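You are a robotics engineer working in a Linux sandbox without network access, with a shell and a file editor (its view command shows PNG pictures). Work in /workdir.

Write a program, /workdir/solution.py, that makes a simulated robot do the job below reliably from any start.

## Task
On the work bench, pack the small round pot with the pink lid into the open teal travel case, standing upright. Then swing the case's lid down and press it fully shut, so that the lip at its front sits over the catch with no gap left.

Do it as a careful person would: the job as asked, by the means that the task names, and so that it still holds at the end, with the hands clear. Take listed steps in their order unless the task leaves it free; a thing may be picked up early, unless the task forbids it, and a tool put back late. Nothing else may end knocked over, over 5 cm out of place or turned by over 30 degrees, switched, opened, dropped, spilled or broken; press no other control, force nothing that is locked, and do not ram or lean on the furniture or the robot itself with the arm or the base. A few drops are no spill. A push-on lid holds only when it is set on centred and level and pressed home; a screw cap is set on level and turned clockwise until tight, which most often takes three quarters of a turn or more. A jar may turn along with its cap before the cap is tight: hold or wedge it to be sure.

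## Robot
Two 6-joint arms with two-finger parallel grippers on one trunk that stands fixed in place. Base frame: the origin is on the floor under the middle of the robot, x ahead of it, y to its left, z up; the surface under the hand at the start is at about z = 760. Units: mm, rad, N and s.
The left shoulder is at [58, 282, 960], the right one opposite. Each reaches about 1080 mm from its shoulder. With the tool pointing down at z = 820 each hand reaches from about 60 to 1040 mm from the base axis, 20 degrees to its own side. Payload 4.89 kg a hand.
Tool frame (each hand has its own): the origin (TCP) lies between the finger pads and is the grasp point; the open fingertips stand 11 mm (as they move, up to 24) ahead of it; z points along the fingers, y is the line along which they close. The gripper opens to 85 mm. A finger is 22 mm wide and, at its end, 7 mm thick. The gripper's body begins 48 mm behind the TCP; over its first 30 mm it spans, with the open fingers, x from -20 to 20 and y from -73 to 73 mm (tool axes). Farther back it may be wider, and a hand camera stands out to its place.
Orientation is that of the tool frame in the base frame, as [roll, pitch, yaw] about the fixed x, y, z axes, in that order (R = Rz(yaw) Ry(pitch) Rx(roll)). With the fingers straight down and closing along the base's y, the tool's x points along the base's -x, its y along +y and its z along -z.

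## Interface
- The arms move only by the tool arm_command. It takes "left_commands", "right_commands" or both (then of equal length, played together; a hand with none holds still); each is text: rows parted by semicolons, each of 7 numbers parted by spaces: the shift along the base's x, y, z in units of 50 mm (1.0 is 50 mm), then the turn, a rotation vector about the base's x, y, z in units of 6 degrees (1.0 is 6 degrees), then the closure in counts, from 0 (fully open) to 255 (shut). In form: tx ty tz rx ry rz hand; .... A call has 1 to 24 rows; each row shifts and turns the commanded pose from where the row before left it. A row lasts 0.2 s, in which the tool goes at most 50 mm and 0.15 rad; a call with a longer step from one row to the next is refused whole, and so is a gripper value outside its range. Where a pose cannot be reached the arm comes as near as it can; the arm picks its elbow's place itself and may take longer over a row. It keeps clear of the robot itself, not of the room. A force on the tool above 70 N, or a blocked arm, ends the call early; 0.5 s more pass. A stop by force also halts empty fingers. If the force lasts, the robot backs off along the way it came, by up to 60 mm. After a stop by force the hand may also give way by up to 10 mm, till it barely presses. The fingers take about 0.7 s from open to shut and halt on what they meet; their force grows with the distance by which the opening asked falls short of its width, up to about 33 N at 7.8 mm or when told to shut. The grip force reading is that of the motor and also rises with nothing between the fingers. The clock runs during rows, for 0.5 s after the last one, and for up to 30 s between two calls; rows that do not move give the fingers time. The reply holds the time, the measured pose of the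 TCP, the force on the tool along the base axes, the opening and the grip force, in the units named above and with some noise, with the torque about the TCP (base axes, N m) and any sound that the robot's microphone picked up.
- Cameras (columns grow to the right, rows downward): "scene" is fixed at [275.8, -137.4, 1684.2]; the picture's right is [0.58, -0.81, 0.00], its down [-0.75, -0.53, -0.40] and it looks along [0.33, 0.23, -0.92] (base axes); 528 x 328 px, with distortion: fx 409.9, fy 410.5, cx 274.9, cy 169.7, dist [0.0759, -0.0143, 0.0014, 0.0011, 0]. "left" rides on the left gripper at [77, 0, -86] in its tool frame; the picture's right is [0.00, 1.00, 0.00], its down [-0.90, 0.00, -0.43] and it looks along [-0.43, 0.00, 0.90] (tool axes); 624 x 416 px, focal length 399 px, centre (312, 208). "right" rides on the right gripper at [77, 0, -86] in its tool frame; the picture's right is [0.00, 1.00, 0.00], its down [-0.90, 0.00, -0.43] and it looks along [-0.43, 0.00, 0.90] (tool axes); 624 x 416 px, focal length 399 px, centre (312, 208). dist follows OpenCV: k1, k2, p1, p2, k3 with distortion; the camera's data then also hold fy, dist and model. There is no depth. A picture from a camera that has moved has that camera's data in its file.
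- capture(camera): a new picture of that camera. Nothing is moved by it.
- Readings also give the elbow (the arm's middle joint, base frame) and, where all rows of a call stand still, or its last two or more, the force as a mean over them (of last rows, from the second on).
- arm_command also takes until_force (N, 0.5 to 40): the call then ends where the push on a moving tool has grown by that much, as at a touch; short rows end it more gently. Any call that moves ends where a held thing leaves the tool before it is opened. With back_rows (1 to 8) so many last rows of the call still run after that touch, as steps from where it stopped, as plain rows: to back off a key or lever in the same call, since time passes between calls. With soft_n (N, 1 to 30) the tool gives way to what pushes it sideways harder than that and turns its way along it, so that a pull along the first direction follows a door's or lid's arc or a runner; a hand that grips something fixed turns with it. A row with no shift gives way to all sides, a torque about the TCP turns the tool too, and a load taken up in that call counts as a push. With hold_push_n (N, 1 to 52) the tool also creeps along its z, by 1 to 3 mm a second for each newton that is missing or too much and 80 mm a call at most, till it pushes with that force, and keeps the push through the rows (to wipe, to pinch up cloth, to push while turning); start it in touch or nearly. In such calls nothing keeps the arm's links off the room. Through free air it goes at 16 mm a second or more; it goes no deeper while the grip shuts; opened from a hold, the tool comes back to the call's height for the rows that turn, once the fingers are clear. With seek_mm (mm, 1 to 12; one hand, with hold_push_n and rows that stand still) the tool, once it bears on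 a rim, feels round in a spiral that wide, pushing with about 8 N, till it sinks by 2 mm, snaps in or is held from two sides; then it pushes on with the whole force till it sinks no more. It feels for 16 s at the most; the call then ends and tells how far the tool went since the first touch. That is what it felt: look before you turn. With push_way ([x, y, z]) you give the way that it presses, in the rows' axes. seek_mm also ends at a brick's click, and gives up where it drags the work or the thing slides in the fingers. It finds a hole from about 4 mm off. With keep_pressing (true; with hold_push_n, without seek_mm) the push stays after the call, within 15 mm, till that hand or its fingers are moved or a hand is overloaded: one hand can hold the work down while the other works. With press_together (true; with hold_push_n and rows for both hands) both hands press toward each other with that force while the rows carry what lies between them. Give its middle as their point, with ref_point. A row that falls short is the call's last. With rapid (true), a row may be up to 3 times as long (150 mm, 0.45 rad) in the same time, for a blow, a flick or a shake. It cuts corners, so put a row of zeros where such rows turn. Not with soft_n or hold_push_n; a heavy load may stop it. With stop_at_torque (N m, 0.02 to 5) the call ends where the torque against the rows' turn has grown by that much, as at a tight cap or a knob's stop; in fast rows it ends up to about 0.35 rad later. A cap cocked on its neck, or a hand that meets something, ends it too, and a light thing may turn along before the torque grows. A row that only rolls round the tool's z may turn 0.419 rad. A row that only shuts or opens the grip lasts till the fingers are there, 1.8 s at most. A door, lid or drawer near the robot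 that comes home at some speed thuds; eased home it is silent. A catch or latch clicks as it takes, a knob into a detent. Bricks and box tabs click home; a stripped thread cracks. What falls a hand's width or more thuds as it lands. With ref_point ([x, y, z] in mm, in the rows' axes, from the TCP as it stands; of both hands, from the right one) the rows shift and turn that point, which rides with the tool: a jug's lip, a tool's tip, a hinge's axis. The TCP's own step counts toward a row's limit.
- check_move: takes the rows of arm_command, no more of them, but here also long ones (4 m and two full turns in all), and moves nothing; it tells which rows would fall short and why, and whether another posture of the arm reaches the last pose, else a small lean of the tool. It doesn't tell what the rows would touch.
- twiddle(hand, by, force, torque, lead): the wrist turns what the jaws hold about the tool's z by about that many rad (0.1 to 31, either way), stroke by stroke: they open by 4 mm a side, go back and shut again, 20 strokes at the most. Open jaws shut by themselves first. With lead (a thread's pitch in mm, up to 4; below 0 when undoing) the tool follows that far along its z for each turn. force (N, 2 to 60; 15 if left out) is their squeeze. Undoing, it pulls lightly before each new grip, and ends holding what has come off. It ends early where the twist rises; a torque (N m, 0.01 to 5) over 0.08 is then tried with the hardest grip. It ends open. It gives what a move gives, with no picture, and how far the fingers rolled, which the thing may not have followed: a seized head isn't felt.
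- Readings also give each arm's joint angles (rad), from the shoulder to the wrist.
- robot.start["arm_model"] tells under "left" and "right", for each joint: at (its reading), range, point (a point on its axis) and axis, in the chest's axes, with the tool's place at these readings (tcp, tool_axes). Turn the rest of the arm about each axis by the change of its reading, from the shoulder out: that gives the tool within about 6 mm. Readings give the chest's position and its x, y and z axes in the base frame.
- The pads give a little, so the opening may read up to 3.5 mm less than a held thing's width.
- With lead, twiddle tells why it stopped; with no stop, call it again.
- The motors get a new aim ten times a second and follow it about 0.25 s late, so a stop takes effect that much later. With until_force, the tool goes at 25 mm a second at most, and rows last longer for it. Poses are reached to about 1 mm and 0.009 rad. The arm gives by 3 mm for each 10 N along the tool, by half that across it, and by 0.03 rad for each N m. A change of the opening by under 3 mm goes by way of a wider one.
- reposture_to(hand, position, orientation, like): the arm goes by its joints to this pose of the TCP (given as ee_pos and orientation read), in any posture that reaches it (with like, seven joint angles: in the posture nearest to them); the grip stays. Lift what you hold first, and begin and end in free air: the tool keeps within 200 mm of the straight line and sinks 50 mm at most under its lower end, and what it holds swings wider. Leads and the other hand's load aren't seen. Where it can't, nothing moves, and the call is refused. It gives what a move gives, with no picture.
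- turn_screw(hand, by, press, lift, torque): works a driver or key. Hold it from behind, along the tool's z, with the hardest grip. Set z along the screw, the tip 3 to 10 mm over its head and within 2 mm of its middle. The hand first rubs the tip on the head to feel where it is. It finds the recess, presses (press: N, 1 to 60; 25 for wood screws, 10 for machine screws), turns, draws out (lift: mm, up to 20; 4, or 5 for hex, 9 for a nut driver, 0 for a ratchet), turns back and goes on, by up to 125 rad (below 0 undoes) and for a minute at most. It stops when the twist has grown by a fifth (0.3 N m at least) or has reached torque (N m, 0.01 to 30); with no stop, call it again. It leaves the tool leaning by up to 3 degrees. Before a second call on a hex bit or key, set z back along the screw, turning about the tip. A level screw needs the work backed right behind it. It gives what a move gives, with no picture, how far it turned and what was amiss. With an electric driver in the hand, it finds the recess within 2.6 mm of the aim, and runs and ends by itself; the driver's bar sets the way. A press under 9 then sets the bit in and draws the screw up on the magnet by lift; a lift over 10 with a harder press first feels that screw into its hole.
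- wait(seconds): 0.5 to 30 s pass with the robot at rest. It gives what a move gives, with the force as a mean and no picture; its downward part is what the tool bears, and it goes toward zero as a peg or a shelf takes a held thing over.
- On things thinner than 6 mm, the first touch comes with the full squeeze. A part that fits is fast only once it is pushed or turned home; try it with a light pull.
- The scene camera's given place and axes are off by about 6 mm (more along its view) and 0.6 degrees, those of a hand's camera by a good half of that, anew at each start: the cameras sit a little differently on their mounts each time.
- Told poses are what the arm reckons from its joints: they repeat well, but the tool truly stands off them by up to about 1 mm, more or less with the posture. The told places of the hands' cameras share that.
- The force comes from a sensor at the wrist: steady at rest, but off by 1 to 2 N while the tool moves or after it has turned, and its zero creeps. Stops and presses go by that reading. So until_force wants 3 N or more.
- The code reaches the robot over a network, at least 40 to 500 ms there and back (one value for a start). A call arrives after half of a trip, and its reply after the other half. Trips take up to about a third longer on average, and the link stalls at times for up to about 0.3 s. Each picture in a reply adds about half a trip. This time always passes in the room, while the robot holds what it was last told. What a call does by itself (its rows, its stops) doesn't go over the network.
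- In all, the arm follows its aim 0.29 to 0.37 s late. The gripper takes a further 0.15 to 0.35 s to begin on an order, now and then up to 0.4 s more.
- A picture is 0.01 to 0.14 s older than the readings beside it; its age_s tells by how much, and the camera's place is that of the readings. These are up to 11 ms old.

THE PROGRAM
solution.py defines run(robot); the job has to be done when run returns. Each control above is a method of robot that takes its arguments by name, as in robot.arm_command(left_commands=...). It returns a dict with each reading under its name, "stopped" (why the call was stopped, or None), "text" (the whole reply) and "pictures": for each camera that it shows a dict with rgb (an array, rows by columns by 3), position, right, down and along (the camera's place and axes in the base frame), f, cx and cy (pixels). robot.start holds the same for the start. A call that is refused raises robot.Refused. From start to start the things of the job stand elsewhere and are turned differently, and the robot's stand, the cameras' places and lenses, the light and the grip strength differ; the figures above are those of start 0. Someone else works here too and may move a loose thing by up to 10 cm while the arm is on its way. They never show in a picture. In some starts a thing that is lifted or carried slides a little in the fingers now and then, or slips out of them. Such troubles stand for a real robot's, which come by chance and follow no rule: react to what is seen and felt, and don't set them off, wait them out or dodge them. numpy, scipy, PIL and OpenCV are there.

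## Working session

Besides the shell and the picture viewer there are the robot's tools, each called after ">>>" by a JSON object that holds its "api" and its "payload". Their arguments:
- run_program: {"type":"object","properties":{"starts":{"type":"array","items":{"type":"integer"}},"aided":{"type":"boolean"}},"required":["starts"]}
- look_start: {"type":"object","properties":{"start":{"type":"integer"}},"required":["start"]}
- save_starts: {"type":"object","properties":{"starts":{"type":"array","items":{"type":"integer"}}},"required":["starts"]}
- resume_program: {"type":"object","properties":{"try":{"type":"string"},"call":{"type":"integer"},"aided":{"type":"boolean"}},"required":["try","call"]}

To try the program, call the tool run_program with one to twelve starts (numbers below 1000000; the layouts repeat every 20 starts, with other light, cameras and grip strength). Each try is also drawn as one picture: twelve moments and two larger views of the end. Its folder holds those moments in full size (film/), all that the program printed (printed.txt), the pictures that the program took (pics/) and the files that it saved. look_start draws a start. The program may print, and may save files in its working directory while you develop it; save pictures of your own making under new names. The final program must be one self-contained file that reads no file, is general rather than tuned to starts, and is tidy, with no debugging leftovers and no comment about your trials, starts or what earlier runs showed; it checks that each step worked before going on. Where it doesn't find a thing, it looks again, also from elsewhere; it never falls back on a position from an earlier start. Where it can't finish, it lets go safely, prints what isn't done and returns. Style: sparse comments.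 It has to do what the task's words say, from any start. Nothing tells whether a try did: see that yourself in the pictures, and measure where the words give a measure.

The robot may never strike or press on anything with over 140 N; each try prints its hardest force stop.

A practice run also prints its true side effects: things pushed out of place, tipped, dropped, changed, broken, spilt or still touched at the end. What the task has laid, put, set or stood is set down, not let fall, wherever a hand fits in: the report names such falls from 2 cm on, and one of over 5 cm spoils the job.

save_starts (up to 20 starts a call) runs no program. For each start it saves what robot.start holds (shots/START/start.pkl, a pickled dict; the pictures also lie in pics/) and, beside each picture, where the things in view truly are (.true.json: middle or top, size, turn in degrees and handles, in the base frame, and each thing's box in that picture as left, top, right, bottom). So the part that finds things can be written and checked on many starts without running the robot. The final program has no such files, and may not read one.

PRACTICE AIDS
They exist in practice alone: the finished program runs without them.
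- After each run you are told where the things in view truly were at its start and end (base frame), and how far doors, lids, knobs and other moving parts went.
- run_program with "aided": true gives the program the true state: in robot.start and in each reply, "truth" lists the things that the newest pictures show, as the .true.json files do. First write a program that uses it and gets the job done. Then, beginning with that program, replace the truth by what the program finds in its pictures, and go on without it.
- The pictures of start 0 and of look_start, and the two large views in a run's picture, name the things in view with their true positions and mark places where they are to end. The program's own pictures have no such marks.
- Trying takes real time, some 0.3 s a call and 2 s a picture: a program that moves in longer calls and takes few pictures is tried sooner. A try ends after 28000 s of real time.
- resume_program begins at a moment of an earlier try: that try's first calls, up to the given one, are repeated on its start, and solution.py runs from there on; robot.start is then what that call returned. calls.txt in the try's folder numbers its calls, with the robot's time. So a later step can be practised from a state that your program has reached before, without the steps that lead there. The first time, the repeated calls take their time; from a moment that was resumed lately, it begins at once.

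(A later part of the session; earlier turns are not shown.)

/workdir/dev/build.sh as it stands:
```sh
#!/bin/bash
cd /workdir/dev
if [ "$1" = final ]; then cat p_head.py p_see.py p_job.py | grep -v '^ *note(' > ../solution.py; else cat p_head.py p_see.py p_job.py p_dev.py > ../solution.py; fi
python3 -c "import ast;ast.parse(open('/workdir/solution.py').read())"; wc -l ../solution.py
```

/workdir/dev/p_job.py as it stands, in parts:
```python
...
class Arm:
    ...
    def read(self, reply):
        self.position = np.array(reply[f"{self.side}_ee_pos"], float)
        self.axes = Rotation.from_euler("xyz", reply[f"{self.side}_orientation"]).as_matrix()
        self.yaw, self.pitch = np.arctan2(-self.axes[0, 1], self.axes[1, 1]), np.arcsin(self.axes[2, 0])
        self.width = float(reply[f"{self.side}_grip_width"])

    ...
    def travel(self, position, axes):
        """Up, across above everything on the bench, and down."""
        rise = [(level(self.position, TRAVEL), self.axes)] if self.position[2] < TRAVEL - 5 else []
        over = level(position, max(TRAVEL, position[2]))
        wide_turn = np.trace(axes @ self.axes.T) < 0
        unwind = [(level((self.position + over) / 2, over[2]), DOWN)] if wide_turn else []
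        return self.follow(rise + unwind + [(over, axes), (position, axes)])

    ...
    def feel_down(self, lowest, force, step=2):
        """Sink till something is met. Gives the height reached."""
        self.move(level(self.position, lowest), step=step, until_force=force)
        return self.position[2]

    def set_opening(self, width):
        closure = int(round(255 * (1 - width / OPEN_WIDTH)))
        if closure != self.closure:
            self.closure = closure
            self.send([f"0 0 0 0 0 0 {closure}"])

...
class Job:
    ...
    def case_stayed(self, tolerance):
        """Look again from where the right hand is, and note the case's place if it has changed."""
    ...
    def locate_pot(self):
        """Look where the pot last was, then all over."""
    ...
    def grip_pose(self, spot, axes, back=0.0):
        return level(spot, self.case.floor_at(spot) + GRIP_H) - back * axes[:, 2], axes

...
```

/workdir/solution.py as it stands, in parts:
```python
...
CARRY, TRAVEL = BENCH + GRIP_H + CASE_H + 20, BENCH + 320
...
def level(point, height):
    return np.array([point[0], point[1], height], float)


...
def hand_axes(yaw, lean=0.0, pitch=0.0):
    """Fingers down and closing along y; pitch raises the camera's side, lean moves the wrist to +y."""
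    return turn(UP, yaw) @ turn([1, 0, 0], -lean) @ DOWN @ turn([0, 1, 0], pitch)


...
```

```bash
cd /workdir/dev && for s in 45 55 56 57; do echo; echo $s; grep -A4 'STAGED' ../runs/022_start$s/log.txt | tail -2 | cut -c1-150; grep '# confirm' ../runs/022_start$s/log.txt | tr -d '\n'; echo; grep ' l .*w0.0 uf' ../runs/022_start$s/log.txt | cut -c1-150; grep -o '| pot \[[^]]*\] [0-9]*' ../runs/022_start$s/log.txt | tail -1; done; sed -n '/^class Job/,$p' p_job.py
```

```text
45
27 [48.0] l [545.7, -35.0, 856.2] F[-2.1, -4.1, 0.8] w65.6 | pot [536.0, -32.0, 781.0] 0 case [544.0, -38.0, 764.0] -170.0 lid 108.0
28 [50.0] l [545.7, -35.2, 875.8] F[-0.8, -4.3, 0.6] w65.6
      # confirm [479.8, 182.2, 778.0] [0.0, 0.0, 1.0]      # confirm [535.9, -33.2, 782.0] [0.0, 0.0, 1.0]      # confirm [544.9, -37.1, 782.0] [0.0, 0.0, 1.0]
| pot [546.0, -36.0, 781.0] 0

55
27 [47.0] l [566.8, 20.4, 856.6] F[6.1, -1.6, -0.3] w65.6 | pot [555.0, 17.0, 781.0] 0 case [590.0, 19.0, 764.0] -180.0 lid 108.0
28 [49.0] l [592.3, 20.4, 876.0] F[7.1, -0.4, 0.3] w65.6
      # confirm [532.7, 189.3, 778.0] [0.0, 0.0, 1.0]      # confirm [558.2, 17.0, 782.0] [0.0, 0.0, 1.0]
| pot [555.0, 17.0, 781.0] 0

56
27 [48.2] l [502.9, -60.1, 856.4] F[0.3, 1.7, 1.2] w65.5 | pot [511.0, -65.0, 781.0] 0 case [504.0, -58.0, 764.0] 177.0 lid 108.0
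28 [50.1] l [503.2, -59.6, 876.2] F[1.1, -0.2, 0.0] w65.5
      # confirm [462.1, 100.5, 778.0] [0.0, 0.0, 1.0]      # confirm [511.1, -64.4, 782.0] [0.0, 0.0, 1.0]      # confirm [503.2, -60.7, 782.0] [0.0, 0.0, 1.0]
| pot [503.0, -61.0, 781.0] 0

57
27 [48.9] l [538.8, 21.9, 855.9] F[-4.3, 0.2, -0.8] w65.5 | pot [512.0, 14.0, 785.0] 88 case [540.0, 21.0, 764.0] 180.0 lid 108.0
28 [50.9] l [539.3, 21.7, 876.3] F[-2.7, 1.2, -1.3] w65.5 | pot [512.0, 15.0, 785.0] 89 case [540.0, 21.0, 764.0] 180.0 lid 108.0
      # confirm [482.3, 189.6, 778.0] [0.0, 0.0, 1.0]      # confirm [513.7, 13.2, 786.0] [-1.0, 0.3, 0.0]      # confirm [411.0, 208.6, 782.0] [0.7, -0.7, 0.0]      # confirm [410.5, 219.9, 778.0] [0.0, 0.0, 1.0]      # confirm [540.6, 20.5, 782.0] [0.0, 0.0, 1.0]
| pot [539.0, 22.0, 781.0] 0
class Job:
    """The left hand packs the pot while the right one watches the case; then the right one shuts it."""

    def __init__(self, robot):
        self.robot = robot
        self.left, self.right = Arm(robot, "left"), Arm(robot, "right")
        self.case = self.case_view = self.clutter = self.pot = None

    def scene(self):
        picture = self.robot.capture(camera="scene")["pictures"]["scene"]
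        return View(picture, colour_cast(picture))

    def search(self, arm):
        """Views of the bench: the scene camera's, then the hand's from place after place."""
        yield self.scene()
        side = 1 if arm is self.left else -1
        for x, y in ((520, 100), (380, 100), (520, -100), (380, -100), (720, 0), (520, 320)):
            yield arm.look_at(np.array([x, side * y, BENCH]), DOWN, 520)
        arm.park()
        yield self.scene()

    def obstacles(self):
        return np.vstack([self.clutter, self.case.shell()])

    def locate_case(self, look, lids=(LID_OPEN,)):
        """Find the case in the right hand's view that look() takes of it, searching where that fails."""
        views = self.search(self.right)
        while True:
            if self.case is not None:
                self.case_view = look()
                self.case = find_case(self.case_view, lids)
                if self.case is not None:
                    note('case', self.case.pose)
                    return
            view = next(views, None)
            if view is None:
                raise Unfinished("the case can't be found")
            self.case = find_case(view, lids)

    def look_from_behind(self):
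        axes = turn([1, 0, 0], np.radians(15)) @ hand_axes(np.pi / 2)
        return self.right.look_at(self.case.at(UP * CASE_H), axes, 560)

    def look_from_above(self):
        return self.right.look_at(self.case.at([0, -20, CASE_H]), hand_axes(self.case.yaw), 400)

    def case_stayed(self, tolerance):
        """Look again from where the right hand is, and note the case's place if it has changed."""
        case = find_case(self.right.look(), [self.case.lid])
        if case is None:
            case, tolerance = find_case(self.scene(), [self.case.lid]), 25
        note('stayed?', case and case.pose)
        if case is not None and case.distance(self.case) > tolerance:
            self.case = case
            return False
        return case is not None

    def pot_near(self, view, pot, reach, axes):
        pots = [other for other in find_pots(view, self.case, axes) if pot.distance(other) < reach]
        note('pot', self.left.position[2], [(p.middle, p.axis, p.fit, p.likely) for p in pots])
        return min(pots, key=lambda other: pot.distance(other) - 100 * other.fit, default=None)

    def pot_still_there(self, pot):
        return self.pot_near(self.left.look(), pot, 12, [axis for axis in POT_AXES if axis @ pot.axis > 0.8])

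    def confirm_pot(self, pot):
        """Look from aslant and from above; the two views tell which way up it is, and what stands around."""
        aslant = self.left.look_at(pot.middle, DOWN, 480)
        pot = self.pot_near(aslant, pot, 130, POT_AXES) or pot
        above = self.left.look_at(pot.middle, hand_axes(0, pitch=0.3), 480)
        pot = self.pot_near(above, pot, 130, POT_AXES)
        if pot is None or (pot.fit < 0.5 and not self.case.covers(pot.middle)):
            return None
        if not pot.lying:
            pot = Pot(pot.middle, UP if lid_is_up(aslant, pot.middle) else -UP)
        self.clutter = find_clutter([self.case_view, aslant, above], pot)
        note('confirm', pot.middle, pot.axis)
        return pot if self.case.covers(pot.middle) or self.pot_near(aslant, pot, 10, [pot.axis]) else None

    def locate_pot(self):
        """Look where the pot last was, then all over."""
        seen = (pot for view in self.search(self.left) for pot in find_pots(view, self.case) if pot.likely)
        for candidate in chain([self.pot] if self.pot else [], seen):
            self.pot = self.confirm_pot(candidate)
            if self.pot is not None:
                return self.pot
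        raise Unfinished("the pot can't be found")

    def grip_pose(self, spot, axes, back=0.0):
        return level(spot, self.case.floor_at(spot) + GRIP_H) - back * axes[:, 2], axes

    def choose_grasp(self, pot):
        """The hand's axes with the most room, slanted only where needed, and how crowded it is there."""
        obstacles, options = self.obstacles(), []
        for pitch, yaw in product((0.0, 0.45, -0.45), np.radians(np.arange(-165, 136, 15))):
            axes = hand_axes(yaw, pitch=pitch)
            way_in = [self.grip_pose(pot.middle, axes, back) for back in range(0, 300, 30)]
            tips = [pot.middle + side * (GRASP_WIDTH / 2 + 8) * axes[:, 1] for side in (-1, 1)]
            wall_between = any(self.case.covers(tip) != self.case.covers(pot.middle) for tip in tips)
            touched = crowding(obstacles, way_in, GRASP_WIDTH) + 100 * wall_between
            near = crowding(self.clutter, way_in, GRASP_WIDTH, margin=22)
            askew = np.arccos(np.clip(-pot.axis @ heading(yaw), -1, 1)) if pot.lying else abs(yaw)
            options.append((touched + 0.1 * near + 2 * askew + 15 * abs(pitch), axes, touched))
        note('grasp', [o[2] for o in options], int(np.argmin([o[0] for o in options])))
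        return min(options, key=lambda option: option[0])[1:]

    def pick(self, pot, axes):
        """Close in on the pot, looking on the way, and lift it. True if it is held."""
        hand = self.left
        hand.set_opening(GRASP_WIDTH)
        hand.travel(*self.grip_pose(pot.middle, axes, 290))
        for back in (160, 70):
            pot = hand.move(*self.grip_pose(pot.middle, axes, back), until_force=5) and self.pot_still_there(pot)
            if not pot:
                return False
        if not hand.move(*self.grip_pose(pot.middle, axes), until_force=5):
            return False
        if pot.upright and not self.pot_still_there(pot):
            return False
        hand.set_opening(0)
        return hand.holds_pot() and hand.move(hand.backed_up(CARRY), step=15) and hand.holds_pot()

    def draw_from_corner(self, pot):
        """Press lightly on a pot that fell into a corner of the case, and slide or roll it toward the middle."""
        hand, way = self.left, level(self.case.middle - pot.middle, 0)
        way /= np.linalg.norm(way)
        touch = 2 * pot.middle[2] - self.case.floor_at(pot.middle) + fingertip(0)
        hand.set_opening(0)
        hand.travel(level(pot.middle - 7 * way, TRAVEL), hand_axes(self.case.yaw - np.pi / 2))
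        if hand.feel_down(touch + 12, 4, step=20) < touch + 14 and hand.feel_down(touch - 6, 3) > touch - 4:
            hand.move(hand.position + 32 * way, step=3, hold_push_n=3)
        hand.move(level(hand.position, TRAVEL))

    def plan_carry(self, goals, tip=0.0):
        """The roomiest way to over one of the (point, yaw) goals; the first, low and direct, if it is free."""
        hand, obstacles, options = self.left, self.obstacles(), []
        for rank, (goal, yaw) in enumerate(goals):
            axes = hand_axes(yaw, pitch=hand.pitch + tip)
            descent = [(level(goal, z), axes) for z in np.linspace(CARRY, self.case.floor_at(goal) + GRIP_H, 4)]
            for height, late, penalty in ((CARRY, 1, 0), (CARRY, 4, 1), (TRAVEL, 1, 20)):
                route = [(level(hand.position + share * (goal - hand.position), height),
                          hand_axes(hand.yaw + share ** late * (yaw - hand.yaw), pitch=hand.pitch))
                         for share in np.linspace(0, 1, 9)]
                route += [(level(goal, CARRY), route[-1][1]), descent[0]]
                options.append((crowding(obstacles, route + descent, RELEASE_WIDTH) + penalty + 2 * rank, route))
        note('carry', [o[0] for o in options])
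        return min(options, key=lambda option: option[0])[1]

    def set_down(self):
        """Lower the held pot till it rests and let go. False if it met something higher up, or is gone."""
        hand = self.left
        rest = self.case.floor_at(hand.position) + GRIP_H
        heights = [hand.feel_down(rest + 16, 4, step=5)]
        while len(heights) < 3 or (heights[-2] - heights[-1] > 1 and len(heights) < 6):
            if heights[-1] > rest + 34 or not hand.holds_pot():
                hand.move(level(hand.position, CARRY), step=15)
                return False
            heights.append(hand.feel_down(rest - 6, 4))
        note('down', heights)
        hand.set_opening(RELEASE_WIDTH)
        self.pot = Pot(level(hand.position, rest - GRIP_H + POT_H / 2), UP)
        return True

    def put_in_case(self):
        hand = self.left
        for _ in range(5):
            self.case_stayed(4)
            yaws = self.case.yaw + np.radians([-90, -65, -115, -35, 0])
            route = self.plan_carry([(self.case.middle, yaw) for yaw in yaws])
            there = all(hand.follow(leg, step=25) and self.case_stayed(10) for leg in (route[:5], route[5:]))
            if there and self.set_down():
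                return True
            if not hand.holds_pot():
                break
        return False

    def put_on_bench(self, tip=0.0):
        """Set the held pot on a free spot; tipped, it comes to rest a quarter turn on."""
        spots = [level((x, self.case.middle[1] + ahead), BENCH) for ahead in (190, 250, 310) for x in (410, 360, 460)]
        route = self.plan_carry([(spot, np.pi / 2) for spot in spots], tip)
        return self.left.follow(route, step=25) and self.set_down()

    def free_left_hand(self):
        hand = self.left
        if hand.holds_pot() and not self.put_on_bench() and hand.holds_pot():
            hand.feel_down(BENCH + GRIP_H - 6, 4, step=4)
        if hand.closure == 255:
            hand.set_opening(RELEASE_WIDTH)
        if hand.position[2] < TRAVEL - 5:
            hand.move(hand.backed_up(TRAVEL))
        hand.set_opening(OPEN_WIDTH)
        hand.park()

    def pack_pot(self, settled=False):
        """Go on till the pot is seen standing in the case. One that fell in is set down afresh."""
        missed = False
        for _ in range(12):
            self.locate_case(self.look_from_behind)
            pot = self.locate_pot()
            axes, touched = self.choose_grasp(pot)
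            inside = self.case.covers(pot.middle)
            if inside and pot.upright and (settled or touched):
                self.left.park()
                return
            if touched > 40 and not inside:
                raise Unfinished("there is no room for the hand around it")
            cornered = inside and touched > (0 if missed else 40)
            missed = not cornered and not self.pick(pot, axes)
            settled = inside and pot.upright
            if cornered:
                self.draw_from_corner(pot)
            elif not missed and abs(self.left.pitch) < 0.1:
                if pot.upright:
                    settled = self.put_in_case()
                elif not pot.lying or pot.axis @ axes[:, 0] > 0.8:
                    self.put_on_bench(TIP_OVER)
            self.free_left_hand()
        raise Unfinished("it won't stand in the case")

    def astride(self, offset, angle, back=0.0):
        """The pose with the lid's edge between the fingers and against the front one."""
        lean = np.clip(np.pi / 2 - angle, -0.26, 0.26)
        slant = abs(np.pi / 2 - angle - lean)
        depth = min(24.0, (LID_GAP - 6 - 3.5 / np.cos(slant)) / max(np.tan(slant), 0.01))
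        axes = hand_axes(self.case.yaw, lean)
        edge = self.case.at(HINGE + [offset, LID_LENGTH * np.cos(angle), LID_LENGTH * np.sin(angle)])
        return edge - axes @ [0, LID_GAP / 2, fingertip(LID_GAP) - depth + back], axes

    def swing_lid(self):
        """Take the lid's edge loosely between the fingers, beside the lip, and ease it down."""
        hand = self.right
        angles = np.linspace(self.case.lid - (LID_GAP / 2 - 2) / LID_LENGTH, np.radians(10), 24)
        arcs = {offset: [self.astride(offset, angle) for angle in angles] for offset in (-45, 45, -68, 68)}
        offset = min(arcs, key=lambda offset: max(2, crowding(self.clutter, arcs[offset][::3], LID_GAP)))
        note('swing', offset, [crowding(self.clutter, arcs[o][::3], LID_GAP) for o in arcs])
        hand.set_opening(LID_GAP)
        if (hand.move(*self.astride(offset, angles[0], back=60)) and self.case_stayed(6)
                and hand.move(*arcs[offset][0], until_force=4) and hand.follow(arcs[offset][1:])):
            hand.move(hand.position + hand.axes @ [0, 8, -6], step=3)
        hand.move(level(hand.position, TRAVEL))
        hand.set_opening(OPEN_WIDTH)

    def press_lid(self):
        """Press over the catch. True if the lid then lies as low there as it does by the hinge."""
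        hand, axes = self.right, hand_axes(self.case.yaw)
        shut = BENCH + HINGE[2] + LID_OUTER + fingertip(0)
        front, back = self.case.at([0, 50, 0]), self.case.at([0, -45, 0])
        hand.set_opening(0)
        heights = []
        for spot, force in ((front, 15), (front, 3), (back, 3)):
            if not (hand.move(level(spot, shut + 35), axes) and hand.move(level(spot, shut + 14), axes)):
                break
            heights.append(hand.feel_down(shut - 4 - force / 2, force, step=1.5))
            hand.move(level(spot, shut + 35), axes)
        note('touch', heights)
        hand.move(level(hand.position, TRAVEL))
        hand.set_opening(OPEN_WIDTH)
        return len(heights) == 3 and abs(heights[1] - heights[2]) < 0.9 and abs(heights[1] - shut) < 3.5

    def shut_case(self):
        packed_in, latched = self.case, False
        for _ in range(9):
            before = self.case
            self.locate_case(self.look_from_above, np.radians([0, 55, 80, 108]))
            if self.case.lid < np.radians(25):
                if latched and self.case.distance(before) < 8:
                    return
                latched = self.press_lid()
            elif self.case.lid > np.radians(100) and self.case.distance(packed_in) > 15:
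                self.pack_pot(settled=True)
                packed_in = self.case
            else:
                latched = False
                self.swing_lid()
        raise Unfinished("it won't latch")


def run(robot):
    job = Job(robot)
    steps = [("packing the pot", job.pack_pot), ("shutting the case", job.shut_case)]
    try:
        job.left.park()
        while steps:
            steps[0][1]()
            steps.pop(0)
    except (Unfinished, robot.Refused) as trouble:
        print(f"Not done: {' and '.join(name for name, _ in steps)} ({trouble})")
        job.free_left_hand()
    job.right.park()
```

```bash
cd /workdir/dev && python3 - <<'E'
s=open('p_job.py').read()
def rep(a,b):
    global s
    assert s.count(a)==1,a
    s=s.replace(a,b)
rep('''            pot = self.locate_pot()
            axes, touched''','''            pot = self.locate_pot()
            if not self.case_stayed(10):
                continue
            axes, touched''')
rep('''        hand.travel(*self.grip_pose(pot.middle, axes, 290))
''','''        if not hand.travel(*self.grip_pose(pot.middle, axes, 290)):
            return False
''')
rep('''        hand.set_opening(0)
        hand.travel(level(pot.middle - 7 * way, TRAVEL), hand_axes(self.case.yaw - np.pi / 2))
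        if hand.feel_down(touch + 12, 4, step=20) < touch + 14 and hand.feel_down(touch - 6, 3) > touch - 4:
''','''        hand.set_opening(0)
        if (hand.travel(level(pot.middle - 7 * way, TRAVEL), hand_axes(self.case.yaw - np.pi / 2))
                and hand.feel_down(touch + 12, 4, step=20) < touch + 14 and hand.feel_down(touch - 6, 3) > touch - 4):
''')
open('p_job.py','w').write(s)
E
./build.sh final; python3 -m pyflakes ../solution.py 2>&1 | head; python3 -m pycodestyle --max-line-length=120 ../solution.py 2>&1 | head; awk 'length>120{print FILENAME": "FNR": "length}' ../solution.py; grep -n 'note\b' ../solution.py; grep -n -B3 -A2 '^# ---' ../solution.py; python3 - <<'E'
import ast,re,collections
src=open('/workdir/solution.py').read(); t=ast.parse(src)
names=collections.Counter(re.findall(r'[A-Za-z_][A-Za-z_0-9]*',src))
defs=set()
for n in ast.walk(t):
    if isinstance(n,(ast.FunctionDef,ast.ClassDef)): defs.add(n.name)
    if isinstance(n,ast.Name) and isinstance(n.ctx,ast.Store): defs.add(n.id)
    if isinstance(n,ast.Attribute) and isinstance(n.ctx,ast.Store): defs.add(n.attr)
    if isinstance(n,ast.alias): defs.add(n.asname or n.name)
print('used once:',[d for d in defs if names[d]<2])
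print('attr stored never loaded:',{n.attr for n in ast.walk(t) if isinstance(n,ast.Attribute) and isinstance(n.ctx,ast.Store)}-{n.attr for n in ast.walk(t) if isinstance(n,ast.Attribute) and isinstance(n.ctx,ast.Load)})
E
```

```text
823 ../solution.py
python3.13: No module named pyflakes
python3.13: No module named pycodestyle
587:        """Look again from where the right hand is, and note the case's place if it has changed."""
93-    return turn(UP, yaw) @ turn([1, 0, 0], -lean) @ DOWN @ turn([0, 1, 0], pitch)
94-
95-
96:# ---------------------------------------------------------------- seeing
97-
98-def colours(picture):
--
439-    return points[np.logical_and.accumulate(unseen, axis=1)]
440-
441-
442:# ---------------------------------------------------------------- moving
443-
444-def crowding(points, poses, width, margin=7):
--
536-        return self.look()
537-
538-
539:# ---------------------------------------------------------------- the job
540-
541-class Job:
used once: ['run']
attr stored never loaded: {'pose'}
```

```bash
cd /workdir/dev && sed -i '/self.pose = np.array(\[x, y, yaw, lid\], float)/d' p_see.py && sed -i "s/note('case', self.case.pose)/note('case', self.case.middle, self.case.yaw, self.case.lid)/; s/note('stayed?', case and case.pose)/note('stayed?', case and (case.middle, case.yaw, case.lid, case.distance(self.case)))/" p_job.py && grep -n '\.pose\b' p_*.py | grep -v '_v[0-9]'; ./build.sh
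```

```text
872 ../solution.py
```

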